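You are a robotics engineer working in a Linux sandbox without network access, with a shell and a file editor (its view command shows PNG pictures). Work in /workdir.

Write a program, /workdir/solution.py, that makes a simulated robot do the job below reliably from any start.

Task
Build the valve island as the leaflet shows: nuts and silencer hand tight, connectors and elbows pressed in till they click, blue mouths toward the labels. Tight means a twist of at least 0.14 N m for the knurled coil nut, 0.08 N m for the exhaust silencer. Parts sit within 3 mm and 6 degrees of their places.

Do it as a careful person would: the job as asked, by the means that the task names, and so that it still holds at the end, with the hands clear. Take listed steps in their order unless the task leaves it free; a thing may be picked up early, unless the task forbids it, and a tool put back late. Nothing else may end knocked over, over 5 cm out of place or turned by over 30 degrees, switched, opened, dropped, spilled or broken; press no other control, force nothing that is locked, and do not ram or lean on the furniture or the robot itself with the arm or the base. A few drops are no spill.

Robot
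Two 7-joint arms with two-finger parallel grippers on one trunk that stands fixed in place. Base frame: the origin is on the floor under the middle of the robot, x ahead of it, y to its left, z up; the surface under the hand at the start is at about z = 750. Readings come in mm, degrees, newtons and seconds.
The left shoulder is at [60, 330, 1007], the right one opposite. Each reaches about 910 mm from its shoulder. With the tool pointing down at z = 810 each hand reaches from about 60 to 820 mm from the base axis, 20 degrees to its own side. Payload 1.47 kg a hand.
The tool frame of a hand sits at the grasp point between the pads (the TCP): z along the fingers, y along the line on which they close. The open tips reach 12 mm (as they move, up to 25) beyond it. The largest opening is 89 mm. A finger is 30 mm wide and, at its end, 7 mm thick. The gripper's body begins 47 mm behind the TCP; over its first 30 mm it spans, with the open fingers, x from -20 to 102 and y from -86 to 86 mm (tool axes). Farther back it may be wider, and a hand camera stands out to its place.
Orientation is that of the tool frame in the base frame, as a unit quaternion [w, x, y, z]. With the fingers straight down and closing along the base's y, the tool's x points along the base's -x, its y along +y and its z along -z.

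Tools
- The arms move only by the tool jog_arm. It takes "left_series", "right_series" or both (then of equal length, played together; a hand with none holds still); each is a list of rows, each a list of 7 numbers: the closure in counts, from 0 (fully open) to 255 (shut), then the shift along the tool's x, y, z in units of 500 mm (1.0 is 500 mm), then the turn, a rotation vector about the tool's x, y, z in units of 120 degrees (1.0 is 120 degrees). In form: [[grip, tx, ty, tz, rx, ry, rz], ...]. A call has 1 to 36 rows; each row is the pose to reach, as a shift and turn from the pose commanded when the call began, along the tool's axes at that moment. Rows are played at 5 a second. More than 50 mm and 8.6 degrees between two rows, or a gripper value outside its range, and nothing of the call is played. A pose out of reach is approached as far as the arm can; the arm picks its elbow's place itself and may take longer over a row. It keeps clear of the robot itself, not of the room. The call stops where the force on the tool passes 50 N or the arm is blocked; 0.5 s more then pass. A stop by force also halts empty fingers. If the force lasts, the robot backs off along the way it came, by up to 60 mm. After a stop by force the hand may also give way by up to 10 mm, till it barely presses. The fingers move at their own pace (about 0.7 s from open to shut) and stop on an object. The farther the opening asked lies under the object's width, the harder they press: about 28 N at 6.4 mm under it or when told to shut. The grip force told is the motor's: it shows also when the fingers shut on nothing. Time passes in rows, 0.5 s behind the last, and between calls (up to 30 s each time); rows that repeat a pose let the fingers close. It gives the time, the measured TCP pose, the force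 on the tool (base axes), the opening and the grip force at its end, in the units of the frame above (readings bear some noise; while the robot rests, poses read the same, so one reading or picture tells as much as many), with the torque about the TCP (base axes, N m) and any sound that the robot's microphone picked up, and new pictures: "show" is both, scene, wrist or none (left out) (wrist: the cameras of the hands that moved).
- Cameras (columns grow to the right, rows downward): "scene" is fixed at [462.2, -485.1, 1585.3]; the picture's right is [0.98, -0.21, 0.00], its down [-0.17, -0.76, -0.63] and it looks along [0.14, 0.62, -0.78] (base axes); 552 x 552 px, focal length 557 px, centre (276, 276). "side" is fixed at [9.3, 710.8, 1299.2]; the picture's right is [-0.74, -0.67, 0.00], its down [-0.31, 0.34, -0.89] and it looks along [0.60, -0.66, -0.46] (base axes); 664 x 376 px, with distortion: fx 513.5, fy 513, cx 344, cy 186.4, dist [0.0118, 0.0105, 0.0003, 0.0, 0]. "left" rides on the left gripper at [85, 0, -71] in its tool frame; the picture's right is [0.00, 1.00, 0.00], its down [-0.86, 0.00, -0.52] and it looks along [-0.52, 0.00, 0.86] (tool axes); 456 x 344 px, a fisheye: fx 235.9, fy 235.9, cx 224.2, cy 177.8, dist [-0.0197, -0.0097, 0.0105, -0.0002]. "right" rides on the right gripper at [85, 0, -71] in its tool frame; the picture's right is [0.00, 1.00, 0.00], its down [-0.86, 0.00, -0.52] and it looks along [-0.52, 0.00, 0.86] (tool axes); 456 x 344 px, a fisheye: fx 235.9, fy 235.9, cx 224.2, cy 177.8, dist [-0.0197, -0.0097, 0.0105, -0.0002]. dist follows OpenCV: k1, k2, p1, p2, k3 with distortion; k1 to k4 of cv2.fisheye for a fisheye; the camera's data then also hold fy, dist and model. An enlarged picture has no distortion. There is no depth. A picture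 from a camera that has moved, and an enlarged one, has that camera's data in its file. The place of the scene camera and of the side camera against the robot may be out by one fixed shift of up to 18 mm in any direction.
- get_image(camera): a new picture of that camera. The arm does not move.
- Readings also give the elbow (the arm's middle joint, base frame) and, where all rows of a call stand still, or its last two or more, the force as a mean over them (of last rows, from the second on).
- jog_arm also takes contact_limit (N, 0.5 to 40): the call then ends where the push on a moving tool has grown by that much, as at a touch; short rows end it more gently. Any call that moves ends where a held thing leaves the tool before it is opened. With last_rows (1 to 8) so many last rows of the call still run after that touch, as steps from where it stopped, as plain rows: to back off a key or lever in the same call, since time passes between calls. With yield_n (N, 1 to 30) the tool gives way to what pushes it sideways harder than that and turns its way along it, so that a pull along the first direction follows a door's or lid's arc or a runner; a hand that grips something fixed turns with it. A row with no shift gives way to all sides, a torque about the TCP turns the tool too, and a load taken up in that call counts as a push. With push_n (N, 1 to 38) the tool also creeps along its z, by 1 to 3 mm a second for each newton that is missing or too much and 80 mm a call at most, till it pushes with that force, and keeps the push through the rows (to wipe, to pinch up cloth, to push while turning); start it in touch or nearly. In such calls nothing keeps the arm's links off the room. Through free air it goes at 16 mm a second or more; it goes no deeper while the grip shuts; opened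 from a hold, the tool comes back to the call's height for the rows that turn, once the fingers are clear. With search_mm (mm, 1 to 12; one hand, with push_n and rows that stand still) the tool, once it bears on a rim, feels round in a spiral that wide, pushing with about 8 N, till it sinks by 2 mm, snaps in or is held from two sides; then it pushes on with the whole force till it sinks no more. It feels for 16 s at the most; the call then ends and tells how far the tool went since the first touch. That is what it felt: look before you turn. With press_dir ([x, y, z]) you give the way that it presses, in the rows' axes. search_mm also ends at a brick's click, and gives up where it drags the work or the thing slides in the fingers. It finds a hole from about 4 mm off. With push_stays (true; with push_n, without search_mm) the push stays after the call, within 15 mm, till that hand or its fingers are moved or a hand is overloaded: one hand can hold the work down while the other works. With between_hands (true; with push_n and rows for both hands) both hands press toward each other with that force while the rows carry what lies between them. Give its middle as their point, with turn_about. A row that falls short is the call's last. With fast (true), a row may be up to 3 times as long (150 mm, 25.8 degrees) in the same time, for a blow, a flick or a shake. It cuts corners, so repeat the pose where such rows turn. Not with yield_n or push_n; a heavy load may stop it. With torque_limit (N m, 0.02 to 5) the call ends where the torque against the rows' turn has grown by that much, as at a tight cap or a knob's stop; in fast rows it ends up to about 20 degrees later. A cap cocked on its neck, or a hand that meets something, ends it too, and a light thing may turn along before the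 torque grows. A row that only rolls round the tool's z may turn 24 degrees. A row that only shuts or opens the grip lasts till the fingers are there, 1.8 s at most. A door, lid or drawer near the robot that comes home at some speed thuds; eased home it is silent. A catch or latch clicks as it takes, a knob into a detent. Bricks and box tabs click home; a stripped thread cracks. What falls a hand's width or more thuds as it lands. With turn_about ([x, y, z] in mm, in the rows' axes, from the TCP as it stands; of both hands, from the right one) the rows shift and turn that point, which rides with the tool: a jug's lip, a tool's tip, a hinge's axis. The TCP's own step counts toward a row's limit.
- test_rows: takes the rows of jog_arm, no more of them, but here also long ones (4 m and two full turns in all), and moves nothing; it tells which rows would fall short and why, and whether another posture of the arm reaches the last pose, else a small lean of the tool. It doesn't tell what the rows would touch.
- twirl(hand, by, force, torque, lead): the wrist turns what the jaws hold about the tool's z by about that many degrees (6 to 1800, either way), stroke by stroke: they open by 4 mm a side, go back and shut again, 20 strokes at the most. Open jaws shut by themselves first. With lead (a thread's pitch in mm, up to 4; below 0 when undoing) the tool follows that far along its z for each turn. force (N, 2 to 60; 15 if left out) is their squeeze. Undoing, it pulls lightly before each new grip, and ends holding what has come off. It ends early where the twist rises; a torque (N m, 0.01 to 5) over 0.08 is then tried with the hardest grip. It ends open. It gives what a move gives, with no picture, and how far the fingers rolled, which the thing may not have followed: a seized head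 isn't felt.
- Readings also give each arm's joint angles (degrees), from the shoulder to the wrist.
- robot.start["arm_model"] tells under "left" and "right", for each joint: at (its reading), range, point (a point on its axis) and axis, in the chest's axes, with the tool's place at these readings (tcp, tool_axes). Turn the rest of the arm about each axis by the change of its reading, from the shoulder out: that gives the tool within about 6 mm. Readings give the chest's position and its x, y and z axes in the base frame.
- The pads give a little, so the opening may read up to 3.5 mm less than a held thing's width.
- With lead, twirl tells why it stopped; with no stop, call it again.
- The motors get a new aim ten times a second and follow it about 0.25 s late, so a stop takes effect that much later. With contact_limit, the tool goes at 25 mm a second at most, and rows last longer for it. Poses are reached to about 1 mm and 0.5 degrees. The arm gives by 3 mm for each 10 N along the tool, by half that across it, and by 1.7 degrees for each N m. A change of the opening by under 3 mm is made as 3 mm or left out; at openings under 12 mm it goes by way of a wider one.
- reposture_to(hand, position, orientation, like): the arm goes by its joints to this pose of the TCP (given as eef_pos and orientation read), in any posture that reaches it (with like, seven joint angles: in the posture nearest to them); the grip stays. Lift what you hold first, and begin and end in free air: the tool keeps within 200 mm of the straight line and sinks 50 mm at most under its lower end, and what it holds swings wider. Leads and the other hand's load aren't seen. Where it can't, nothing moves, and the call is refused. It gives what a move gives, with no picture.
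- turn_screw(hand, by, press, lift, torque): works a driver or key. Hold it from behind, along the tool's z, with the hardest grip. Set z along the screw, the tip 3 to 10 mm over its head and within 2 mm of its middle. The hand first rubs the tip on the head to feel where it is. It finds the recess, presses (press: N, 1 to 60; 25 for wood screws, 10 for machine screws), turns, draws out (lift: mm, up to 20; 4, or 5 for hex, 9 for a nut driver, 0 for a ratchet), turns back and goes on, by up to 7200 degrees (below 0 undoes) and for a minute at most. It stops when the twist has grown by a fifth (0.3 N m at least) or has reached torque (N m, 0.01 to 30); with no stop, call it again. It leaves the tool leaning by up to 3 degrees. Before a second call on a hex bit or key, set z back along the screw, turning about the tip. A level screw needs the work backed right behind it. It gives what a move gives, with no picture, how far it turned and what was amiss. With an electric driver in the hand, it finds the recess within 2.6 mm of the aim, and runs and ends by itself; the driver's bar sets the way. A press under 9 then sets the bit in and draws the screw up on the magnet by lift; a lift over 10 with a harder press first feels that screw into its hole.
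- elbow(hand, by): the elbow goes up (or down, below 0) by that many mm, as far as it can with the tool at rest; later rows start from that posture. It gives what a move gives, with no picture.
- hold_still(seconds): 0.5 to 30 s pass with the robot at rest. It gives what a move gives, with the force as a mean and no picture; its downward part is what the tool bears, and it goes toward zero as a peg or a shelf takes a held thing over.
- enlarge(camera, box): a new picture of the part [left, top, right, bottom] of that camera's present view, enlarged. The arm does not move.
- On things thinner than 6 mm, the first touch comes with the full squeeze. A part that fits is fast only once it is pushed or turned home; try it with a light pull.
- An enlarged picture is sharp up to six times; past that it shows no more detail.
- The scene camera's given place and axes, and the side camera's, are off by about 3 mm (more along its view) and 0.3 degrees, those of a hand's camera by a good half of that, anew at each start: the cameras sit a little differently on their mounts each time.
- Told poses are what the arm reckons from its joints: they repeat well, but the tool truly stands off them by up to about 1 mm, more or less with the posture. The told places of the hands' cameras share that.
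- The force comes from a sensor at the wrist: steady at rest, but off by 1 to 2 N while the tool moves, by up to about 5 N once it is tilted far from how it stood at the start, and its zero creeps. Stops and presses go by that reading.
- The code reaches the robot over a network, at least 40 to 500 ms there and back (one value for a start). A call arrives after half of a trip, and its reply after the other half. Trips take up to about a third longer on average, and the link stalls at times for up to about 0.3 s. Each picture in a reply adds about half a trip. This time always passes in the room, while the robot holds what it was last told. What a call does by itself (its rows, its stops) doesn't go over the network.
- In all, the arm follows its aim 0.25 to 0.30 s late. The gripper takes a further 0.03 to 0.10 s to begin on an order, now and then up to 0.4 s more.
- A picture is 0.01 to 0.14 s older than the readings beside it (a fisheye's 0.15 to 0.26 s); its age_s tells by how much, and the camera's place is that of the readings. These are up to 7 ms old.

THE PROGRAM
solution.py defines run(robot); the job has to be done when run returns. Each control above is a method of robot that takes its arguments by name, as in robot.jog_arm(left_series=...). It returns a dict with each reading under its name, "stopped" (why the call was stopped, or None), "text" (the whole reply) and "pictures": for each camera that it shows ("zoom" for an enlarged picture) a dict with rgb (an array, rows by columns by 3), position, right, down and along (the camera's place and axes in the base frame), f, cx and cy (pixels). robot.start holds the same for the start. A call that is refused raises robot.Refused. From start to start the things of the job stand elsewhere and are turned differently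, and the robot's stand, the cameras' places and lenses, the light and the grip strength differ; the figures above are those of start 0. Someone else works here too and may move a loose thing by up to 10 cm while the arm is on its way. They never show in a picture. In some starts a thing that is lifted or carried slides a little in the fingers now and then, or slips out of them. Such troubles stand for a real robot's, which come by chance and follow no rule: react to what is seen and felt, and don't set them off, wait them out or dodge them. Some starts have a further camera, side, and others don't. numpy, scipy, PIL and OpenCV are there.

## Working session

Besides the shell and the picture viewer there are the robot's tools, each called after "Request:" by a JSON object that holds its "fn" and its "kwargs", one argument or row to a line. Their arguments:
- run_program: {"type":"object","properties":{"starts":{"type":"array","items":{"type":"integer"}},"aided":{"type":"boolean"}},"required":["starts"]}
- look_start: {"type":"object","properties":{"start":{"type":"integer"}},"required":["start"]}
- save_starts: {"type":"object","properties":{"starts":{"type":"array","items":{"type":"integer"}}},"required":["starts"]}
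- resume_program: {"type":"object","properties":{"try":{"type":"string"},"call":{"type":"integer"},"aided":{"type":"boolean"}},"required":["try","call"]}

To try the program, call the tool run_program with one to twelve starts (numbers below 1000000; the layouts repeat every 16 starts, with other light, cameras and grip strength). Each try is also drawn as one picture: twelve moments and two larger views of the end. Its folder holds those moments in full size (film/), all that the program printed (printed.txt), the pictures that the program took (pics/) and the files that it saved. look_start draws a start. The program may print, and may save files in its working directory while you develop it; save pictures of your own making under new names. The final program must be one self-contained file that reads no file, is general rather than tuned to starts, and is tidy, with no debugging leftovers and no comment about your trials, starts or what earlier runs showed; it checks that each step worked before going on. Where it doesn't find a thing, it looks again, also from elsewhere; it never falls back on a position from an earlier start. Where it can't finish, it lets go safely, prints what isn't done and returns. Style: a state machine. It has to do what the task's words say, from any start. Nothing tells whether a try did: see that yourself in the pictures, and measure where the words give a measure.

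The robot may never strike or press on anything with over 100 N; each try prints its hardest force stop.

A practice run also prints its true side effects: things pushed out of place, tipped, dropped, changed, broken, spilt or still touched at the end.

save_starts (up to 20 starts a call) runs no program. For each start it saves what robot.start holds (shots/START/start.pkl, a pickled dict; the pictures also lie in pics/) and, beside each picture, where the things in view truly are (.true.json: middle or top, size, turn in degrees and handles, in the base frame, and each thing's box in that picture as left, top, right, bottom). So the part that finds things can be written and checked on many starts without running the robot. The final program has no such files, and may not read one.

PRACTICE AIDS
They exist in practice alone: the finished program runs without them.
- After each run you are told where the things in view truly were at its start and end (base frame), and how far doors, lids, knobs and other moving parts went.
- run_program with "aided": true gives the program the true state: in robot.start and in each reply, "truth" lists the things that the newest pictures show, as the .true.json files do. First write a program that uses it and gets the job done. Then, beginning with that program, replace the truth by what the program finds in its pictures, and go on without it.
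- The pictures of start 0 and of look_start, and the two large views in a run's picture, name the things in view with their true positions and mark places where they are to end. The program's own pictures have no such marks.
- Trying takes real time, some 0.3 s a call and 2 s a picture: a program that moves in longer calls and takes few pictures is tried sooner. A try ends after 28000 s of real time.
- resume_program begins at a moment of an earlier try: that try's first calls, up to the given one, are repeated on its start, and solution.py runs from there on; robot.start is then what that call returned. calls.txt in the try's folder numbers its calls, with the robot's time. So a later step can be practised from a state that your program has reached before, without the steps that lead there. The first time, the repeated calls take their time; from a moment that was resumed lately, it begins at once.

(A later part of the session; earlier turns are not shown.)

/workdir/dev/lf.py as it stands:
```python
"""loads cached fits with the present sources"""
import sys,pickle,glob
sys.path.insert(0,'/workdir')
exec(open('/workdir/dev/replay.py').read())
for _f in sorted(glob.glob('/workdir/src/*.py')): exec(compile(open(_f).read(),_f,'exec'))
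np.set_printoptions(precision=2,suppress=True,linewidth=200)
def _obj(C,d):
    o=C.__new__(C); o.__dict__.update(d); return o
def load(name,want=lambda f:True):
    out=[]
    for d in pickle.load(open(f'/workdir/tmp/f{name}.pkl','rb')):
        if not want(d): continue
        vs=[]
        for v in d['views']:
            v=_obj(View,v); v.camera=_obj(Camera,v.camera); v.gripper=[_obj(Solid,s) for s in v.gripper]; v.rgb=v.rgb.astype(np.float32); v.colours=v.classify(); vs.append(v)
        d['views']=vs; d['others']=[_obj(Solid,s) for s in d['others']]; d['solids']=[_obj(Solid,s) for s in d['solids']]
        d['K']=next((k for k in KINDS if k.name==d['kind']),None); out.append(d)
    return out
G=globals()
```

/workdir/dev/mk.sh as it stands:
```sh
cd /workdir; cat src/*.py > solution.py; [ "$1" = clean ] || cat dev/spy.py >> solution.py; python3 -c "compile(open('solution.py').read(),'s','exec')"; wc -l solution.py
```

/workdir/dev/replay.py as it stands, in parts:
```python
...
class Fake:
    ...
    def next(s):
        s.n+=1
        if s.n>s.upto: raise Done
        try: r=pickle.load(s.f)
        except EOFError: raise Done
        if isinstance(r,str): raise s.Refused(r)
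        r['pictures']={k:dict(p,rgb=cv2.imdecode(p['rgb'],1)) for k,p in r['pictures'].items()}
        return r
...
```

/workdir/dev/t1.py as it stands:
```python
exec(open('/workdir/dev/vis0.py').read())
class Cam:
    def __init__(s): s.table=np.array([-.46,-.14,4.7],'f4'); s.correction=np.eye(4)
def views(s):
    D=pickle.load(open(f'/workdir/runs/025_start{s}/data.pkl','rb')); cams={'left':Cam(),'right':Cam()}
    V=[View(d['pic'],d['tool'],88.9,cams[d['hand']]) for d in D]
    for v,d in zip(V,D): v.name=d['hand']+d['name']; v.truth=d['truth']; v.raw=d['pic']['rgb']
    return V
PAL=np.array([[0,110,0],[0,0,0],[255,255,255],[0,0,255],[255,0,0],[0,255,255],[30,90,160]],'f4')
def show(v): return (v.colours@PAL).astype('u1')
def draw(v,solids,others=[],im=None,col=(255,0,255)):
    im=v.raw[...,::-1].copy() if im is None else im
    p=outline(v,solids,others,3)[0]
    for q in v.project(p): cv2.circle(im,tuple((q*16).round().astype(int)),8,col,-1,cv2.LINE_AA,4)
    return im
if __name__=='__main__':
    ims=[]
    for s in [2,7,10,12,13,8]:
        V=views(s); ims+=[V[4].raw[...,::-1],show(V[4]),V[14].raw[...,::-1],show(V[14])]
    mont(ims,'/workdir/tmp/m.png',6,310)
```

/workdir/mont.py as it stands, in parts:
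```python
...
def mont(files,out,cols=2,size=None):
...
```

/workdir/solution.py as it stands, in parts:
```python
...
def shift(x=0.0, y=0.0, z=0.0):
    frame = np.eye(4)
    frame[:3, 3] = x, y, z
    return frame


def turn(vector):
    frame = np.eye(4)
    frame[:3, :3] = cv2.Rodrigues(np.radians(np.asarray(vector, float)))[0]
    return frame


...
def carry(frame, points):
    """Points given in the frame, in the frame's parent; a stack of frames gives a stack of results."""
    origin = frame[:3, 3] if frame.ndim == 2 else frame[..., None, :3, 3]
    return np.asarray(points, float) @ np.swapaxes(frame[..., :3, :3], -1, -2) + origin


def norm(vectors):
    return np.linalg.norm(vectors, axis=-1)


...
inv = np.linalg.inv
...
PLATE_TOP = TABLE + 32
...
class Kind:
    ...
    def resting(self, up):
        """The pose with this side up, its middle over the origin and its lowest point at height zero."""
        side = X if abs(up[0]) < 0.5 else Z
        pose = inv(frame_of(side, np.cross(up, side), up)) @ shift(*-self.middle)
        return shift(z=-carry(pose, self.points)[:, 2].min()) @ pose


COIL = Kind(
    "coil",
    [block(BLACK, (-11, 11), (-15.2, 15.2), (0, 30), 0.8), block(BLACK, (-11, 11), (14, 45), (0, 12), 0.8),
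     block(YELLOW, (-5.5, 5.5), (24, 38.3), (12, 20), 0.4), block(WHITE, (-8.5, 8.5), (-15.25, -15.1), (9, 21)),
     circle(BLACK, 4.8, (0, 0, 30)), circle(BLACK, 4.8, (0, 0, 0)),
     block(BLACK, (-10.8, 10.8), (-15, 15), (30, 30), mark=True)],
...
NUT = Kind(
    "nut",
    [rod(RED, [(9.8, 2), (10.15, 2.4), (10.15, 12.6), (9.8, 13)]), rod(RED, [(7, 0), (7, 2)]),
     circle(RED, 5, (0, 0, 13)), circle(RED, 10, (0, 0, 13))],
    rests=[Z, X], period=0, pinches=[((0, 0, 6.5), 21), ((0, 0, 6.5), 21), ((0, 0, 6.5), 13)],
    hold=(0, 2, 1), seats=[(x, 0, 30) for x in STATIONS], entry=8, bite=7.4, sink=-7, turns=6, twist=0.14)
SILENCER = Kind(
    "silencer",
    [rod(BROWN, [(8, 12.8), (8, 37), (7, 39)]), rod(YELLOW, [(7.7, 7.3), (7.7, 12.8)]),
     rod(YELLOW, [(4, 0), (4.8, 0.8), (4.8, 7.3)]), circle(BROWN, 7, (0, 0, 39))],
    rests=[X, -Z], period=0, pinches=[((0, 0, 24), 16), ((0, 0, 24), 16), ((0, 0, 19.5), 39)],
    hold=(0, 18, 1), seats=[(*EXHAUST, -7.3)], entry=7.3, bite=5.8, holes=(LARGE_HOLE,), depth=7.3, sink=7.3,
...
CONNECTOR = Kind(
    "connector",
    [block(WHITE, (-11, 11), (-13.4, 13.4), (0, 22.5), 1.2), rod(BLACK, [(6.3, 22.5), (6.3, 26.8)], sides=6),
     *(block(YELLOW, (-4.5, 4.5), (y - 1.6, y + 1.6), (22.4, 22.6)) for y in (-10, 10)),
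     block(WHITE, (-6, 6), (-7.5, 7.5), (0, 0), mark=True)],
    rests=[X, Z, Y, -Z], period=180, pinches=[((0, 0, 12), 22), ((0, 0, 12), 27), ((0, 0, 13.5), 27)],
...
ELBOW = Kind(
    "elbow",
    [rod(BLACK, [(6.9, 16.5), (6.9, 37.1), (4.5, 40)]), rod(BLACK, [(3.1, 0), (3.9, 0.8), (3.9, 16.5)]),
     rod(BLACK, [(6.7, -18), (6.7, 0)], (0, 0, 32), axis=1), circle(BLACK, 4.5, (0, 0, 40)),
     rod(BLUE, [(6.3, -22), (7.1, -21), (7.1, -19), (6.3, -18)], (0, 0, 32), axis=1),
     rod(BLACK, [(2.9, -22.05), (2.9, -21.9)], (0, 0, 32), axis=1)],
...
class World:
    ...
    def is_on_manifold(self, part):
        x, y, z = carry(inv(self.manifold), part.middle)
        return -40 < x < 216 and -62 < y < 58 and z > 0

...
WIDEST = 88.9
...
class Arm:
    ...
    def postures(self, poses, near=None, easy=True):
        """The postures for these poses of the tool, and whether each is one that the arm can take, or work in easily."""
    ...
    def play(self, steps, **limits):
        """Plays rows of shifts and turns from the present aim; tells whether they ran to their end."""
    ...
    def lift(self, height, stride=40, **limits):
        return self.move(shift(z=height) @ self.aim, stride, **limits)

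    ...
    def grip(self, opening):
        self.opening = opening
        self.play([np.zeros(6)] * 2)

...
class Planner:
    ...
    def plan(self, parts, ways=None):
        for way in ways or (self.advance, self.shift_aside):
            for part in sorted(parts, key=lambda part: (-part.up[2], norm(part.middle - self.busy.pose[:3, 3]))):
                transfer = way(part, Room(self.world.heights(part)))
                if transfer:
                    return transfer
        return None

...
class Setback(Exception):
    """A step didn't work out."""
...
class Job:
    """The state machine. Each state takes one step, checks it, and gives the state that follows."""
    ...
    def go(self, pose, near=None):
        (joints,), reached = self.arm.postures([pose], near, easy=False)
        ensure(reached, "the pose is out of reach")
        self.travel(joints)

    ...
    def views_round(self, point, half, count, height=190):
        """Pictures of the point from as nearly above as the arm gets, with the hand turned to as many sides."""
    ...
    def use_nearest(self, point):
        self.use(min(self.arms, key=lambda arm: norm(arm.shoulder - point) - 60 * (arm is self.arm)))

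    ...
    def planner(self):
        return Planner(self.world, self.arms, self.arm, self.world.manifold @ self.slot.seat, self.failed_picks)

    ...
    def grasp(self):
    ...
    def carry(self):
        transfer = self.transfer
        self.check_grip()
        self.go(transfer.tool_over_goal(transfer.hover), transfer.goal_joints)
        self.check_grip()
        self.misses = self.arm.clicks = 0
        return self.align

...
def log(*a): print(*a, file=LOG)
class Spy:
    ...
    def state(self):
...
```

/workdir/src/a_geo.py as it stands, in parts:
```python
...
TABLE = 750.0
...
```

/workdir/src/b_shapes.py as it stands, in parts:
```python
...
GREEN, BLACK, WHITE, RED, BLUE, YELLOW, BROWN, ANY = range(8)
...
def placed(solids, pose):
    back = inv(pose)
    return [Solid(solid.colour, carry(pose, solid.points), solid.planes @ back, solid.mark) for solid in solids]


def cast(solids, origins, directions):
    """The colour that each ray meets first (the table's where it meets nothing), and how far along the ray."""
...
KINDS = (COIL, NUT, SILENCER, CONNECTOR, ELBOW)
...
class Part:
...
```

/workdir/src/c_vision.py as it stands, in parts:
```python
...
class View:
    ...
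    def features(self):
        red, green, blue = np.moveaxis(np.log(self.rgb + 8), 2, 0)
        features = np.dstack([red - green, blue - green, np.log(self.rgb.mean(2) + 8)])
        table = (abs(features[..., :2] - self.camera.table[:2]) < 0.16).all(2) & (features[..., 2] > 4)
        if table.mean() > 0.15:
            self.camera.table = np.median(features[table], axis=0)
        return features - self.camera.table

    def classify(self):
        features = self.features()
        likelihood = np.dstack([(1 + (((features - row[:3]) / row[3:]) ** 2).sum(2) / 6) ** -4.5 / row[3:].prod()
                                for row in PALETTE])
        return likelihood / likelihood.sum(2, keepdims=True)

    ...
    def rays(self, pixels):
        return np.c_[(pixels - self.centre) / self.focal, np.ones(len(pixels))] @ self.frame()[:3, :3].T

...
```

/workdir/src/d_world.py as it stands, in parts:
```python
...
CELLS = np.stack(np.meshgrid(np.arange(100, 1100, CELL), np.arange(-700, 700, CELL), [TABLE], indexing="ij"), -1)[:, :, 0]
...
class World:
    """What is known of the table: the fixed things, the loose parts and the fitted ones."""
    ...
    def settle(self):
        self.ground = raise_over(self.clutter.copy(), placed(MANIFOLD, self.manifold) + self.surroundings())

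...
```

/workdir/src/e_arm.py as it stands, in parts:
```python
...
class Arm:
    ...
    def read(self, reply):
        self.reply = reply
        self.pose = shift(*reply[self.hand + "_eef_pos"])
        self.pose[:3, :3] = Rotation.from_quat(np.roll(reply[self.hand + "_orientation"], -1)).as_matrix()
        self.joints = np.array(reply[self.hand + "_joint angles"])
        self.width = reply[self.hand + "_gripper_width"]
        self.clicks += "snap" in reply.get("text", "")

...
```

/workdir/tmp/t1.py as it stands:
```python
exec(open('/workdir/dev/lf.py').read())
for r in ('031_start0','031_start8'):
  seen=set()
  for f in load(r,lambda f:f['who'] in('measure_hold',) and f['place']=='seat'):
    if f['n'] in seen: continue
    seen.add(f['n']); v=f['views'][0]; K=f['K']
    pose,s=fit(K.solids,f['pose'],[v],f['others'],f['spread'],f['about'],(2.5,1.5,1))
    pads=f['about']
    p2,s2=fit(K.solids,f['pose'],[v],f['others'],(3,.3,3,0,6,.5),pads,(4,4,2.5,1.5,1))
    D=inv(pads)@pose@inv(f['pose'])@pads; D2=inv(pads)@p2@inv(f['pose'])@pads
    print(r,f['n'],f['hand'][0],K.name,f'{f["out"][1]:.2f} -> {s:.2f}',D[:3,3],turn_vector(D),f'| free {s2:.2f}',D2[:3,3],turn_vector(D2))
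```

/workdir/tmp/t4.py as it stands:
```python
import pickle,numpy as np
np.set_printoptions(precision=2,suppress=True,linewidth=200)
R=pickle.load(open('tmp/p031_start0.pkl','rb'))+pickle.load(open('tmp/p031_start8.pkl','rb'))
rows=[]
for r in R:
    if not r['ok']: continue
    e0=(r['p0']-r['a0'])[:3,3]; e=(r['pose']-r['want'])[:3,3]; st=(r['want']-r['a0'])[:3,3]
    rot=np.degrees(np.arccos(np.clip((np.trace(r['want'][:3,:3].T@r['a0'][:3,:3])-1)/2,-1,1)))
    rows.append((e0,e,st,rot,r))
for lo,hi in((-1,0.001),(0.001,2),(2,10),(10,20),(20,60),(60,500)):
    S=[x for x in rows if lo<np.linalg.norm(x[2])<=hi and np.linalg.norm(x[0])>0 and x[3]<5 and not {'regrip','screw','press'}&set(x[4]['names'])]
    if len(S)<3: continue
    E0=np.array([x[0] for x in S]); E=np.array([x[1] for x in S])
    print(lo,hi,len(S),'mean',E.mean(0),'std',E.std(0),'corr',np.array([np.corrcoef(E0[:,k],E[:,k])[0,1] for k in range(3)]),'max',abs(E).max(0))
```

```bash
cd /workdir; cat > tmp/t11.py <<'EOF'
exec(open('/workdir/dev/lf.py').read())
for run in ['035_start5','036_start13','036_start2','037_start103','037_start105','037_start107']:
    F=[f for f in load(run,lambda f:f['who']=='sits_well' and f['kind']=='connector')]
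    for f in (F[0],F[2],F[-1]):
        for v in f['views'][:2]:
            feat=v.features(); px=np.stack(np.meshgrid(*(np.arange(0,s,2.) for s in v.size)),-1); rays=v.rays(px.reshape(-1,2))
            sol=placed(f['solids'],f['out'][0])
            allS=sol+f['others']+v.gripper
            far=cast(allS,v.eye,rays)[1]
            out=[]
            for name,s in (('conn',sol[0]),('plate',f['others'][0])):
                m=(abs(cast([s],v.eye,rays)[1]-far)<1e-3).reshape(px.shape[:2]); m=cv2.erode(np.uint8(m),np.ones((5,5)))>0
                q=feat[::2,::2][m]
                if len(q)>20:
                    d=q[:,1]-q[:,0]
                    out.append(f'{name} {np.median(q,0)} b-r {np.percentile(d,[5,25,50,75,95])}')
            print(run[4:],f['hand'][0],' | '.join(out))
EOF
python3 tmp/t11.py 2>&1 | grep -v Warn | grep -v "far)"
```

```text
start5 l conn [0.49 0.03 0.29] b-r [-0.47 -0.47 -0.46 -0.46 -0.45] | plate [0.47 0.11 0.27] b-r [-0.41 -0.37 -0.36 -0.35 -0.33]
start5 r conn [0.48 0.02 0.42] b-r [-0.47 -0.46 -0.46 -0.45 -0.44] | plate [0.46 0.1  0.3 ] b-r [-0.38 -0.36 -0.35 -0.34 -0.33]
start5 l conn [0.5  0.05 0.42] b-r [-0.46 -0.46 -0.46 -0.45 -0.45] | plate [0.47 0.11 0.44] b-r [-0.38 -0.36 -0.36 -0.35 -0.35]
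start5 l conn [0.51 0.04 0.39] b-r [-0.47 -0.47 -0.46 -0.46 -0.45] | plate [0.48 0.12 0.53] b-r [-0.38 -0.37 -0.36 -0.36 -0.35]
start13 r conn [0.47 0.01 0.23] b-r [-0.48 -0.47 -0.46 -0.45 -0.44] | plate [0.44 0.11 0.05] b-r [-0.41 -0.35 -0.34 -0.32 -0.3 ]
start13 r conn [0.48 0.01 0.46] b-r [-0.49 -0.48 -0.47 -0.47 -0.45] | plate [0.45 0.1  0.16] b-r [-0.39 -0.37 -0.35 -0.34 -0.32]
start13 l plate [0.46 0.11 0.51] b-r [-0.37 -0.36 -0.35 -0.35 -0.34]
start13 l conn [0.51 0.03 0.29] b-r [-0.5  -0.49 -0.48 -0.47 -0.46] | plate [0.47 0.12 0.48] b-r [-0.37 -0.36 -0.35 -0.35 -0.34]
start2 l conn [0.45 0.03 0.06] b-r [-0.52 -0.5  -0.42 -0.39 -0.36] | plate [0.44 0.15 0.16] b-r [-0.39 -0.33 -0.29 -0.25 -0.24]
start2 r conn [ 0.46 -0.03  0.27] b-r [-0.59 -0.57 -0.49 -0.45 -0.43] | plate [0.43 0.08 0.33] b-r [-0.4  -0.37 -0.34 -0.33 -0.31]
start2 r conn [ 0.55 -0.01  0.64] b-r [-0.58 -0.57 -0.55 -0.54 -0.53] | plate [0.44 0.13 0.38] b-r [-0.38 -0.33 -0.31 -0.29 -0.29]
start2 r conn [0.55 0.01 0.58] b-r [-0.56 -0.55 -0.54 -0.54 -0.42] | plate [0.44 0.13 0.51] b-r [-0.53 -0.32 -0.31 -0.3  -0.3 ]
start103 r conn [ 0.44 -0.    0.26] b-r [-0.47 -0.46 -0.45 -0.44 -0.43] | plate [0.42 0.09 0.24] b-r [-0.39 -0.34 -0.33 -0.32 -0.31]
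start103 r conn [0.46 0.01 0.44] b-r [-0.49 -0.48 -0.46 -0.45 -0.43] | plate [0.43 0.09 0.38] b-r [-0.39 -0.35 -0.34 -0.33 -0.31]
start103 r conn [0.5  0.02 0.2 ] b-r [-0.49 -0.48 -0.48 -0.47 -0.46] | plate [0.46 0.11 0.53] b-r [-0.37 -0.36 -0.35 -0.34 -0.34]
start103 r conn [0.5  0.03 0.42] b-r [-0.48 -0.47 -0.47 -0.47 -0.46] | plate [0.46 0.12 0.6 ] b-r [-0.37 -0.35 -0.34 -0.34 -0.33]
start105 r conn [0.48 0.02 0.26] b-r [-0.47 -0.46 -0.46 -0.45 -0.45] | plate [0.46 0.1  0.25] b-r [-0.4  -0.37 -0.36 -0.35 -0.32]
start105 r conn [0.47 0.02 0.52] b-r [-0.48 -0.47 -0.46 -0.45 -0.44] | plate [0.44 0.09 0.36] b-r [-0.38 -0.36 -0.35 -0.34 -0.32]
start105 r conn [0.47 0.02 0.52] b-r [-0.48 -0.47 -0.46 -0.45 -0.44] | plate [0.44 0.09 0.36] b-r [-0.38 -0.36 -0.35 -0.34 -0.32]
start107 r conn [ 0.49 -0.02  0.42] b-r [-0.57 -0.54 -0.49 -0.47 -0.45] | plate [0.45 0.09 0.39] b-r [-0.46 -0.39 -0.36 -0.35 -0.33]
start107 r conn [ 0.48 -0.02  0.45] b-r [-0.56 -0.52 -0.49 -0.47 -0.46] | plate [0.44 0.1  0.32] b-r [-0.43 -0.38 -0.34 -0.33 -0.3 ]
start107 r conn [ 0.54 -0.03  0.59] b-r [-0.62 -0.58 -0.56 -0.55 -0.54] | plate [0.45 0.1  0.49] b-r [-0.38 -0.36 -0.35 -0.34 -0.32]
start107 r conn [ 0.53 -0.01  0.6 ] b-r [-0.56 -0.55 -0.54 -0.5  -0.47] | plate [0.45 0.11 0.64] b-r [-0.38 -0.36 -0.34 -0.33 -0.32]
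```

```bash
cd /workdir; cat > dev/drop.py <<'EOF'

import copy
def sv(v): return dict(v.__dict__,camera=copy.deepcopy(v.camera.__dict__),gripper=[s.__dict__ for s in v.gripper],colours=None,rgb=np.uint8(np.clip(v.rgb+.5,0,255)))
def run(robot):
    global SPY, JOB
    SPY = Spy(robot); J = JOB = Job(SPY); rng = np.random.default_rng(int(robot.start['left_eef_pos'][0]*10+robot.start['pictures']['left']['rgb'].sum()%1000)); OUT=[]
    arm=J.arms[1]
    try:
        c=np.array([3.,0,0]); rows=[np.r_[c-carry(turn(a*Z),c)+Z*a/360,0,0,a] for a in (23.5,47,70.5)]
        log('ECC',arm.play(rows,torque_limit=0.16),arm.reply['text'][:300])
    except SPY.Refused as e: log('ECC refused',e)
    W=J.world
    def until(state,stop):
        while state and not stop(state): state=state()
        return state
    def fit_coils(n): until(J.choose,lambda s:s.__name__=='choose' and sum(x.filled for x in W.slots)>=n)
    until(J.survey,lambda s:s.__name__=='choose')
    dropped=[]
    def drop(kind,spot=None):
        J.slot=next(s for s in W.slots if s.kind is not kind); J.transfers=0; J.failed_picks=[]
        pl=J.planner(); J.transfer=pl.plan([p for p in W.loose if p.kind is kind and not W.is_on_manifold(p) and norm(p.middle-W.middle)<480],(pl.clear_away,))
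        if not J.transfer: return
        try:
            s=until(J.reach,lambda s:s.__name__ in('carry','choose','withdraw'))
            if s.__name__!='carry': return
            t=J.transfer; arm=J.arm
            spot=carry(W.manifold,[rng.uniform(-20,200),rng.uniform(-45,45),0]) if spot is None else spot
            for yaw in rng.permutation(np.arange(0,360,30)):
                goal=shift(*spot[:2],PLATE_TOP+rng.uniform(68,85))@turn(yaw*Z)@kind.resting(t.part.up); tool=goal@inv(t.held)
                if arm.postures([tool])[1][0]: break
            else: raise Setback('no pose')
            J.go(tool); way=inv(arm.aim)[:3,:3]@np.r_[rng.uniform(-8,8,2),0]
            arm.opening=t.grasp.opening+8; arm.play([np.r_[way*k,0,0,0] for k in (1,2,3)]); J.holding=False
            arm.lift(60); dropped.append((kind.name,spot))
        except (Setback,SPY.Refused) as e:
            log('DROP failed',e); J.arm.grip(60); J.holding=False; J.arm.lift(70)
    def views(n):
        J.use_nearest(W.middle); J.arm.grip(WIDEST)
        for point,half,height in [(W.middle,160,220)]+[(d[1],80,180) for d in dropped[-n:]]:
            try: vs=J.views_round(point,half,3,height)
            except Setback as e: log('VIEWS failed',e); continue
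            OUT.append(dict(views=[sv(v) for v in vs],point=point,half=half,truth=SPY.last_truth,manifold=W.manifold,fixture=W.fixture,strip=W.strip,table=np.packbits(W.table),
               leaflet=[s.__dict__ for s in W.leaflet],filled=[s.filled for s in W.slots],loose=[(p.kind.name,p.pose) for p in W.loose],dropped=list(dropped)))
        pickle.dump(OUT,open('drops.pkl','wb'))
    def at(k,n): return carry(W.manifold,[-20+220*(k+rng.uniform(.1,.9))/n,rng.uniform(-45,45),0])
    if W.manifold[0,3]>590 or abs(W.manifold[1,3]-162)<10:
        fit_coils(1)
        for k in range(3): drop(COIL,at(k+.6,3.6)); views(1)
        groups=[(NUT,NUT),(NUT,NUT),(SILENCER,ELBOW),(CONNECTOR,CONNECTOR)]
    else:
        fit_coils(4)
        groups=[(CONNECTOR,NUT),(ELBOW,NUT),(CONNECTOR,SILENCER),(ELBOW,NUT),(CONNECTOR,NUT),(ELBOW,CONNECTOR)]
    for g in groups:
        for k,kind in zip(rng.permutation(2),g): drop(kind,at(k,2))
        views(2)
    log('END')
EOF
sh dev/mk.sh; cat dev/drop.py >> solution.py; python3 -c "compile(open('solution.py').read(),'s','exec')"; cat dev/t4.py | head -60
```

```text
1742 solution.py
exec(open('/workdir/dev/t1.py').read().split("if __name__")[0])
class R:
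    def __init__(s,st): s.start=st
def load_world(s):
    f=f'/workdir/tmp/W{s}.pkl'
    w=World()
    if os.path.exists(f): d=pickle.load(open(f,'rb'))
    else:
        S=[v for v in views(s) if 's' in v.name[-3:]]; w.map_out(S)
        if w.strip[1,0]>0: w.strip=w.strip@shift(168)@turn(180*Z); w.ground=raise_over(w.ground,placed(STRIP,w.strip))
        d=dict(w.__dict__,leaflet=[(x.colour,x.points,x.planes) for x in w.leaflet],slots=None); pickle.dump(d,open(f,'wb'))
    d.pop('slots',None); w.__dict__.update(d); w.leaflet=[Solid(*x) for x in d['leaflet']]
    w.loose=[Part([k for k in KINDS if k.name==n][0],T) for n,T in pickle.load(open(f'/workdir/tmp/w{s}.pkl','rb'))[2]]
    return w
def simulate(s,w,verbose=False):
    r=R(pickle.load(open(f'/workdir/shots/{s}/start.pkl','rb'))); arms=[Arm(r,h) for h in('left','right')]; busy=arms[0]; log=[]; t0=time.time()
    for slot in w.slots:
            kind=slot.kind
            for n in range(6):
                parts=[p for p in w.loose if p.kind is kind]
                P=Planner(w,arms,busy,w.manifold@slot.seat,[]); t=P.plan(parts,(P.advance,P.shift_aside))
                if not t: log.append(f'FAIL({kind.name} {[(p.middle.round().tolist(),p.up.tolist()) for p in parts]})'); break
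                a=busy=t.arm; j=a.postures([shift(z=APPROACH)@t.pick],t.joints)[0][0]; W=t.grasp.width
                r0=Room(w.heights()).route(a,j,np.r_[hand_points(t.grasp.opening),finger_points(t.grasp.opening)])
                room=Room(w.heights(t.part)); w.loose.remove(t.part)
                put=t.tool_over_goal(t.hover); a.aim=shift(z=20)@t.pick; a.joints=a.postures([a.aim],t.joints)[0][0]
                j,ok=a.postures([put],t.goal_joints); cloud=np.r_[hand_points(W),finger_points(W),carry(t.held,kind.points)]
                rt=room.route(a,j[0],cloud) if ok[0] else None
                log.append(kind.name[:3]+a.hand[0].upper()+t.place[0]+('' if (Part(kind,t.goal).up!=t.part.up).any() or t.place=='seat' else '*')+('' if rt else '!noroute')+('' if r0 else '!noreach')+(f'~{t.grasp.penalty:.0f}' if t.grasp.penalty>=130 else ''))
                if verbose: print(log[-1],t.part.middle.round(),t.goal[:3,3].round(),t.joints.round(),j[0].round(),round(t.cost),rt and (round(rt[0]),round(rt[2])))
                a.pose=a.aim=put; a.joints=j[0]
                if t.place=='seat': slot.filled=True; break
                w.loose.append(t.settled())
    print(s,'%.0fs'%(time.time()-t0),len(log),' '.join(log))
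if __name__=='__main__':
    for s in map(int,sys.argv[1:]): simulate(s,load_world(s),len(sys.argv)==2)
```

```bash
cd /workdir; python3 - <<'EOF'
import pickle,glob
for f in sorted(glob.glob('tmp/W*.pkl')):
    d=pickle.load(open(f,'rb')); print(f,d['manifold'][:3,3].round())
EOF
ls shots | tr '\n' ' '; python3 - <<'EOF'
import pickle
for s in (1,3,12,14,6,15): print(s,pickle.load(open(f'/workdir/shots/{s}/start.pkl','rb'))['left_eef_pos'])
EOF
```

```text
tmp/W0.pkl [615. 212. 782.]
tmp/W10.pkl [564.  63. 782.]
tmp/W11.pkl [614.  10. 782.]
tmp/W12.pkl [615. 211. 782.]
tmp/W13.pkl [516. 112. 782.]
tmp/W14.pkl [512.  62. 782.]
tmp/W2.pkl [512. 111. 782.]
tmp/W4.pkl [513. 160. 782.]
tmp/W5.pkl [513. 111. 782.]
tmp/W7.pkl [561.  63. 782.]
tmp/W8.pkl [514.  14. 782.]
tmp/W9.pkl [563.  12. 782.]
0 1 10 11 12 13 14 15 16 17 18 19 2 20 21 22 23 24 25 26 27 28 29 3 30 31 32 33 34 35 4 5 6 7 8 9 1 [406.1, 221.9, 1065.4]
3 [427.9, 176.3, 1036.1]
12 [417.0, 201.9, 1035.1]
14 [365.5, 141.9, 1095.8]
6 [381.2, 262.8, 1086.9]
15 [492.1, 84.9, 1097.4]
```

Request:
{"fn": "run_program", "kwargs": {
  "starts": [108,110,97,99],
  "aided": true
}}

```text
start 108: the program ran to its end; ended at 586 s after 393 calls; force stops 0; side effects: none; picture: runs/038_start108/film.png
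truly, at the start (base frame, mm): valve coil middle [710.0, 409.0, 765.0], turned -143.0 degrees; valve coil middle [429.0, 375.0, 765.0], turned -26.0 degrees; valve coil middle [575.0, 330.0, 765.0], turned 102.0 degrees; valve coil middle [421.0, 126.0, 765.0], turned 130.0 degrees; knurled coil nut middle [721.0, 135.0, 756.0], turned -154.0 degrees; knurled coil nut middle [511.0, -21.0, 756.0], turned -72.0 degrees; knurled coil nut middle [769.0, 245.0, 756.0], turned -119.0 degrees; knurled coil nut middle [736.0, 335.0, 756.0], turned -94.0 degrees; coil connector middle [641.0, -71.0, 761.0], turned 47.0 degrees; coil connector middle [618.0, -204.0, 761.0], turned 120.0 degrees; coil connector middle [538.0, -87.0, 761.0], turned 53.0 degrees; coil connector middle [430.0, 25.0, 761.0], turned -176.0 degrees; air elbow middle [679.0, -137.0, 757.0], turned 32.0 degrees; air elbow middle [500.0, 85.0, 757.0], turned 61.0 degrees; air elbow middle [505.0, 247.0, 757.0], turned 72.0 degrees; air elbow middle [724.0, 10.0, 776.0], turned -46.0 degrees
truly, at the end (base frame, mm): valve coil middle [566.0, 50.0, 797.0], turned 107.0 degrees; valve coil middle [491.0, 137.0, 761.0], turned 47.0 degrees; valve coil middle [505.0, 217.0, 765.0], turned -16.0 degrees; valve coil middle [627.0, 212.0, 797.0], turned -91.0 degrees; knurled coil nut middle [816.0, 96.0, 756.0], turned -38.0 degrees; knurled coil nut middle [568.0, 28.0, 788.0], turned 116.0 degrees; knurled coil nut middle [617.0, -54.0, 761.0], turned 24.0 degrees; knurled coil nut middle [588.0, 185.0, 788.0], turned 177.0 degrees; coil connector middle [646.0, -87.0, 761.0], turned 67.0 degrees; coil connector middle [618.0, -204.0, 761.0], turned 120.0 degrees; coil connector middle [623.0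, 37.0, 795.0], turned -69.0 degrees; coil connector middle [430.0, 25.0, 761.0], turned -176.0 degrees; air elbow middle [679.0, -137.0, 757.0], turned 32.0 degrees; air elbow middle [448.0, 68.0, 757.0], turned -53.0 degrees; air elbow middle [505.0, 248.0, 757.0], turned 74.0 degrees; air elbow middle [591.0, 90.0, 789.0], turned -63.0 degrees

start 110: the program ran to its end; ended at 810 s after 484 calls; force stops 0; side effects: none; picture: runs/038_start110/film.png
truly, at the start (base frame, mm): valve coil middle [621.0, 204.0, 765.0], turned 109.0 degrees; valve coil middle [512.0, 247.0, 765.0], turned 100.0 degrees; valve coil middle [730.0, -8.0, 765.0], turned 161.0 degrees; valve coil middle [478.0, 185.0, 765.0], turned 64.0 degrees; knurled coil nut middle [561.0, 326.0, 756.0], turned 39.0 degrees; knurled coil nut middle [371.0, 146.0, 756.0], turned -38.0 degrees; knurled coil nut middle [675.0, 99.0, 756.0], turned -78.0 degrees; knurled coil nut middle [637.0, 21.0, 756.0], turned 120.0 degrees; coil connector middle [670.0, -65.0, 761.0], turned 142.0 degrees; coil connector middle [541.0, -230.0, 761.0], turned -73.0 degrees; coil connector middle [673.0, -125.0, 761.0], turned 56.0 degrees; coil connector middle [400.0, -53.0, 761.0], turned 106.0 degrees; air elbow middle [724.0, -197.0, 757.0], turned 131.0 degrees; air elbow middle [455.0, -231.0, 757.0], turned -122.0 degrees; air elbow middle [368.0, 39.0, 757.0], turned -141.0 degrees; air elbow middle [585.0, -100.0, 759.0], turned 15.0 degrees
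truly, at the end (base frame, mm): valve coil middle [527.0, 62.0, 797.0], turned -89.0 degrees; valve coil middle [527.0, -29.0, 797.0], turned -91.0 degrees; valve coil middle [527.0, -73.0, 797.0], turned -90.0 degrees; valve coil middle [527.0, 17.0, 797.0], turned -90.0 degrees; knurled coil nut middle [607.0, 21.0, 756.0], turned -49.0 degrees; knurled coil nut middle [508.0, 38.0, 788.0], turned -149.0 degrees; knurled coil nut middle [765.0, 13.0, 756.0], turned 88.0 degrees; knurled coil nut middle [579.0, -215.0, 756.0], turned -85.0 degrees; coil connector middle [482.0, -116.0, 793.0], turned 37.0 degrees; coil connector middle [516.0, -122.0, 793.0], turned -70.0 degrees; coil connector middle [338.0, 19.0, 764.0], turned 3.0 degrees; coil connector middle [545.0, 40.0, 797.0], turned -89.0 degrees; air elbow middle [724.0, -197.0, 757.0], turned 131.0 degrees; air elbow middle [420.0, -157.0, 770.0], turned -53.0 degrees; air elbow middle [554.0, -106.0, 789.0], turned 104.0 degrees; air elbow middle [474.0, -25.0, 791.0], turned 5.0 degrees

start 97: the program ran to its end; ended at 709 s after 474 calls; force stops 0; side effects: none; picture: runs/038_start97/film.png
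truly, at the start (base frame, mm): valve coil middle [365.0, 29.0, 765.0], turned -46.0 degrees; valve coil middle [565.0, 200.0, 765.0], turned 102.0 degrees; valve coil middle [453.0, 165.0, 765.0], turned -17.0 degrees; valve coil middle [629.0, 286.0, 765.0], turned 139.0 degrees; knurled coil nut middle [621.0, 144.0, 756.0], turned 4.0 degrees; knurled coil nut middle [690.0, 147.0, 756.0], turned 162.0 degrees; knurled coil nut middle [377.0, 333.0, 756.0], turned -139.0 degrees; knurled coil nut middle [373.0, 186.0, 756.0], turned 1.0 degrees; coil connector middle [308.0, -162.0, 761.0], turned 6.0 degrees; coil connector middle [544.0, -371.0, 761.0], turned -115.0 degrees; coil connector middle [436.0, -217.0, 761.0], turned 41.0 degrees; coil connector middle [290.0, -255.0, 761.0], turned -118.0 degrees; air elbow middle [659.0, -31.0, 757.0], turned 129.0 degrees; air elbow middle [702.0, -129.0, 757.0], turned 105.0 degrees; air elbow middle [621.0, 67.0, 757.0], turned 119.0 degrees; air elbow middle [369.0, -64.0, 757.0], turned -164.0 degrees
truly, at the end (base frame, mm): valve coil middle [527.0, 62.0, 797.0], turned -90.0 degrees; valve coil middle [527.0, -29.0, 797.0], turned -91.0 degrees; valve coil middle [527.0, 17.0, 797.0], turned -89.0 degrees; valve coil middle [527.0, -73.0, 797.0], turned -91.0 degrees; knurled coil nut middle [545.0, -54.0, 794.0], turned -136.0 degrees; knurled coil nut middle [450.0, 250.0, 761.0], turned 84.0 degrees; knurled coil nut middle [377.0, 333.0, 756.0], turned -139.0 degrees; knurled coil nut middle [536.0, -7.0, 791.0], turned -47.0 degrees; coil connector middle [427.0, -68.0, 764.0], turned 175.0 degrees; coil connector middle [502.0, -118.0, 793.0], turned 73.0 degrees; coil connector middle [488.0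, 38.0, 793.0], turned 10.0 degrees; coil connector middle [320.0, 106.0, 761.0], turned -42.0 degrees; air elbow middle [364.0, -103.0, 757.0], turned -57.0 degrees; air elbow middle [702.0, -129.0, 757.0], turned 105.0 degrees; air elbow middle [598.0, -119.0, 757.0], turned 4.0 degrees; air elbow middle [337.0, 172.0, 757.0], turned 122.0 degrees

start 99: the program ran to its end; ended at 589 s after 385 calls; force stops 0; side effects: none; picture: runs/038_start99/film.png
truly, at the start (base frame, mm): valve coil middle [424.0, 147.0, 765.0], turned -104.0 degrees; valve coil middle [574.0, 368.0, 765.0], turned -21.0 degrees; valve coil middle [469.0, 1.0, 765.0], turned -62.0 degrees; valve coil middle [790.0, 181.0, 765.0], turned 160.0 degrees; knurled coil nut middle [571.0, 276.0, 756.0], turned -7.0 degrees; knurled coil nut middle [739.0, 195.0, 756.0], turned -98.0 degrees; knurled coil nut middle [595.0, 191.0, 756.0], turned 127.0 degrees; knurled coil nut middle [680.0, 240.0, 756.0], turned -137.0 degrees; coil connector middle [616.0, -237.0, 761.0], turned -26.0 degrees; coil connector middle [562.0, -255.0, 761.0], turned 28.0 degrees; coil connector middle [761.0, 22.0, 761.0], turned -156.0 degrees; coil connector middle [429.0, -125.0, 761.0], turned -134.0 degrees; air elbow middle [784.0, -52.0, 757.0], turned -132.0 degrees; air elbow middle [735.0, -338.0, 757.0], turned -135.0 degrees; air elbow middle [542.0, -359.0, 757.0], turned 128.0 degrees; air elbow middle [495.0, -300.0, 757.0], turned -113.0 degrees
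truly, at the end (base frame, mm): valve coil middle [502.0, 59.0, 761.0], turned 83.0 degrees; valve coil middle [574.0, 368.0, 765.0], turned -21.0 degrees; valve coil middle [627.0, 62.0, 797.0], turned -89.0 degrees; valve coil middle [872.0, 201.0, 765.0], turned 177.0 degrees; knurled coil nut middle [578.0, 263.0, 761.0], turned 29.0 degrees; knurled coil nut middle [606.0, 35.0, 788.0], turned 154.0 degrees; knurled coil nut middle [617.0, -59.0, 788.0], turned -178.0 degrees; knurled coil nut middle [729.0, 216.0, 756.0], turned -70.0 degrees; coil connector middle [574.0, -103.0, 793.0], turned 106.0 degrees; coil connector middle [562.0, -255.0, 761.0], turned 28.0 degrees; coil connector middle [690.0, -54.0, 764.0], turned -99.0 degrees; coil connector middle [429.0, -125.0, 761.0], turned -134.0 degrees; air elbow middle [630.0, -133.0, 789.0], turned 51.0 degrees; air elbow middle [735.0, -338.0, 757.0], turned -135.0 degrees; air elbow middle [542.0, -359.0, 757.0], turned 128.0 degrees; air elbow middle [495.0, -300.0, 757.0], turned -113.0 degrees
```

```bash
cd /workdir; grep -h "ECC\|DROP\|VIEWS\|SETBACK" runs/038*/log.txt | cut -c1-200; cat > dev/ld.py <<'EOF'
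exec(open('/workdir/dev/lf.py').read())
KN={k.name:k for k in KINDS}
def drops(run):
    out=[]
    for d in pickle.load(open(f'/workdir/runs/{run}/drops.pkl','rb')):
        vs=[]
        for v in d['views']:
            v=_obj(View,v); v.camera=_obj(Camera,v.camera); v.gripper=[_obj(Solid,s) for s in v.gripper]; v.rgb=v.rgb.astype(np.float32); v.colours=v.classify(); vs.append(v)
        d['views']=vs; out.append(d)
    return out
def world_of(d):
    w=World(); w.manifold,w.fixture,w.strip=d['manifold'],d['fixture'],d['strip']; w.leaflet=[_obj(Solid,s) for s in d['leaflet']]
    w.table=np.unpackbits(d['table'])[:CELLS.shape[0]*CELLS.shape[1]].reshape(CELLS.shape[:2])>0
    w.clutter=np.full(CELLS.shape[:2],TABLE,np.float32); w.settle()
    for s,f in zip(w.slots,d['filled']): s.filled=f
    w.loose=[Part(KN[n],p) for n,p in d['loose']]
    return w
def bgr(v): return np.uint8(np.clip(v.rgb,0,255))[...,::-1].copy()
RUNS=['038_start108','038_start110','038_start97','038_start99']
EOF
python3 - <<'EOF'
exec(open('/workdir/dev/ld.py').read())
ims=[]
for r in RUNS:
    D=[d for d in drops(r) if d['half']==160]; print(r,len(D)); ims+=[bgr(v) for v in D[-1]['views']]
mont(ims,'/workdir/tmp/m.png',3,456)
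EOF
```

```text
ECC True time: 1.3
DROP failed no pose
ECC True time: 1.3
DROP failed the arm was stopped on its way
ECC True time: 1.2
ECC True time: 1.3
SETBACK grasp the part isn't held as it should be
DROP failed the part isn't held as it should be
DROP failed no pose
038_start108 7
038_start110 6
038_start97 6
038_start99 7
```

View /workdir/tmp/m.png

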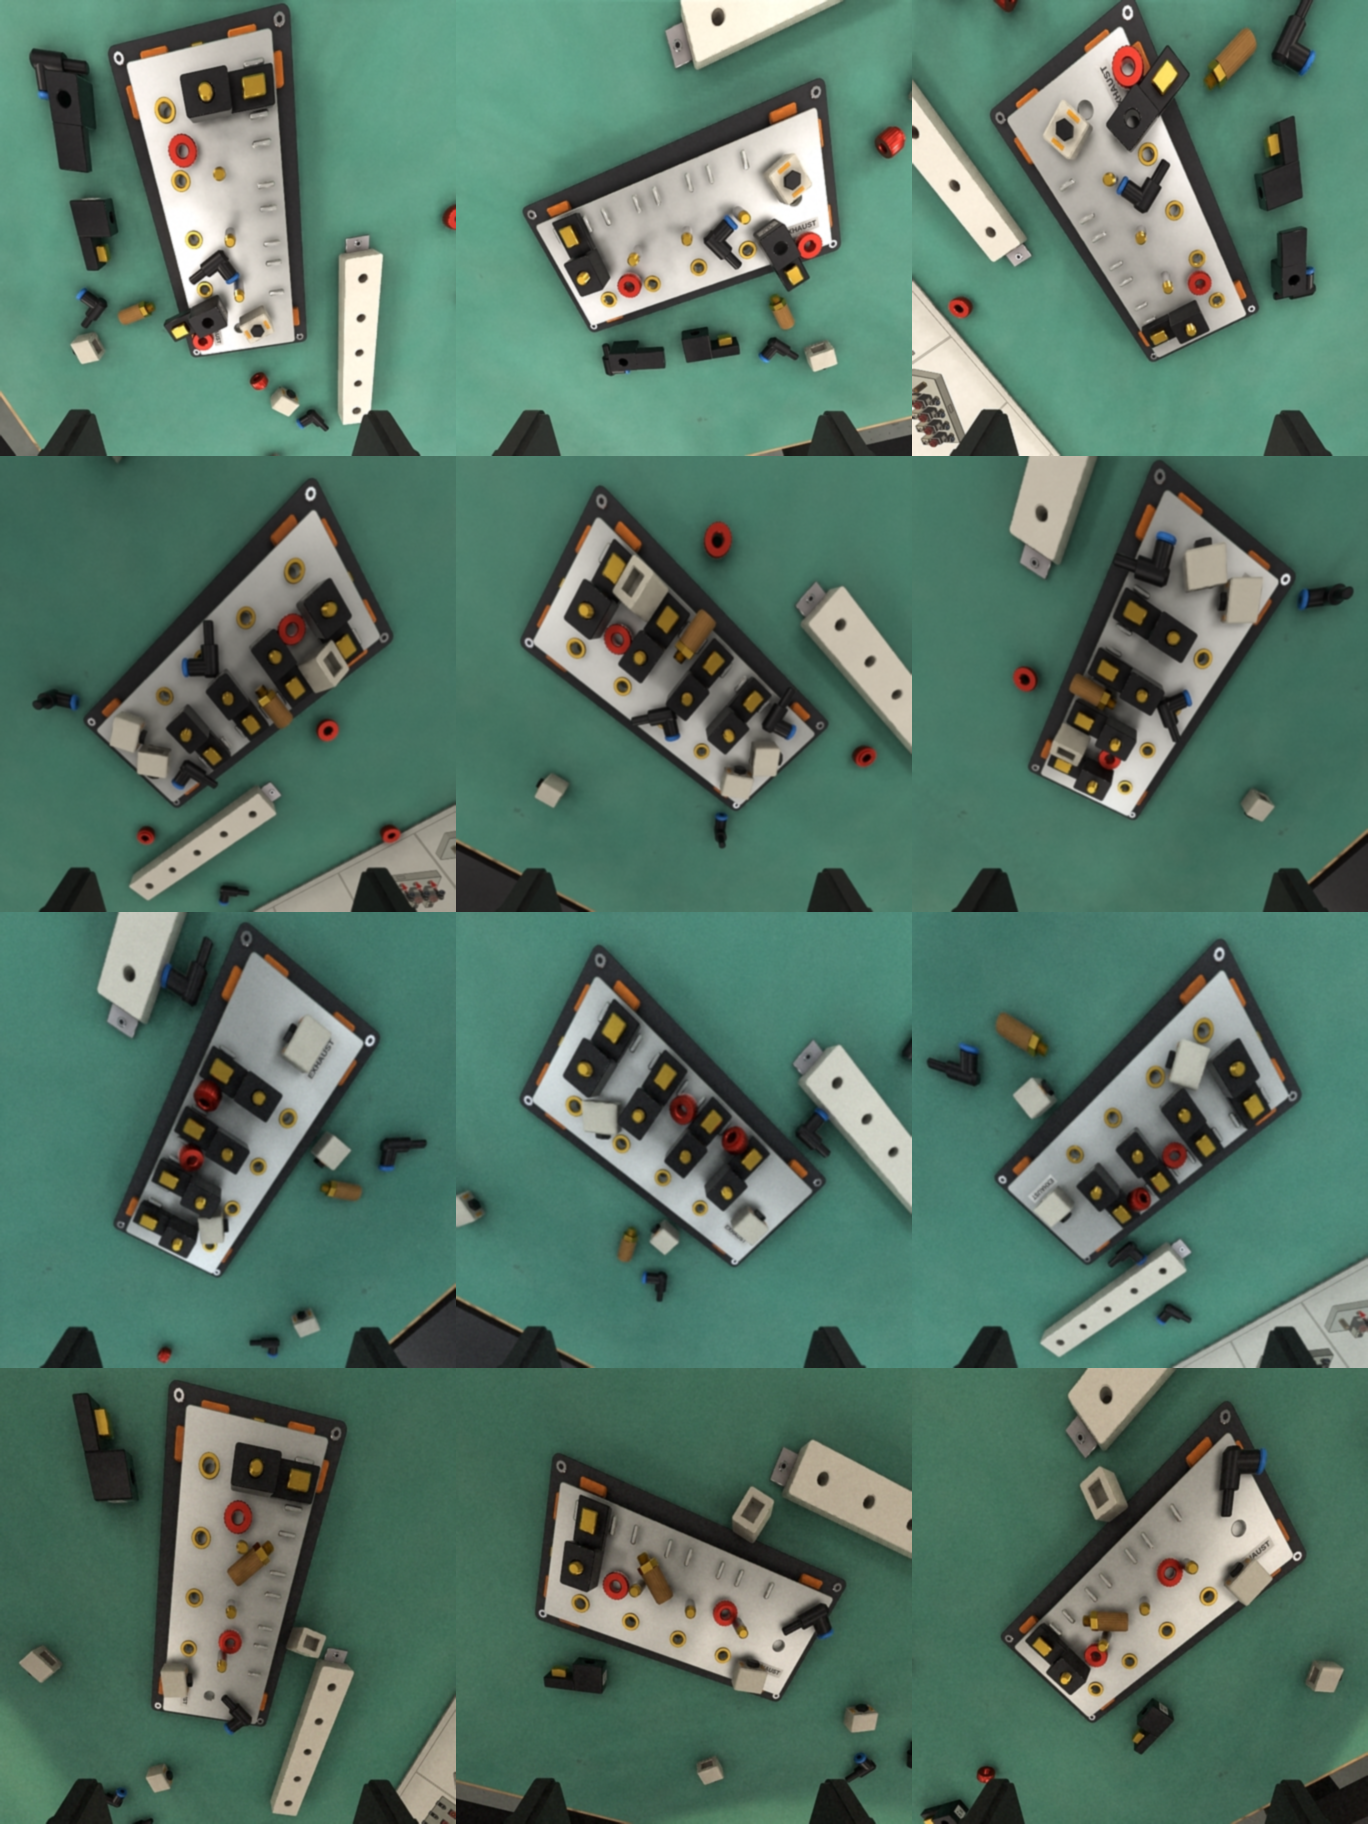

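```bash
cd /workdir; python3 - <<'EOF'
exec(open('/workdir/dev/ld.py').read())
ims=[]
for r in RUNS:
    D=[d for d in drops(r) if d['half']==160]
    for v in D[-1]['views']:
        f=v.features(); d=cv2.GaussianBlur(f[...,1]-f[...,0],(0,0),1)
        cool=1/(1+np.exp(-(d+0.405)/0.015))
        pal=np.array([(60,120,40),(0,0,0),(255,255,255),(0,0,255),(255,0,0),(0,255,255),(0,100,200)],np.float32)
        im=v.colours@pal - (v.colours[...,WHITE]*cool)[...,None]*np.array([60,130,130])
        ims.append(np.uint8(im.clip(0,255)))
mont(ims,'/workdir/tmp/m.png',4,340)
EOF
```

```text
<stdin>:7: RuntimeWarning: overflow encountered in exp
```

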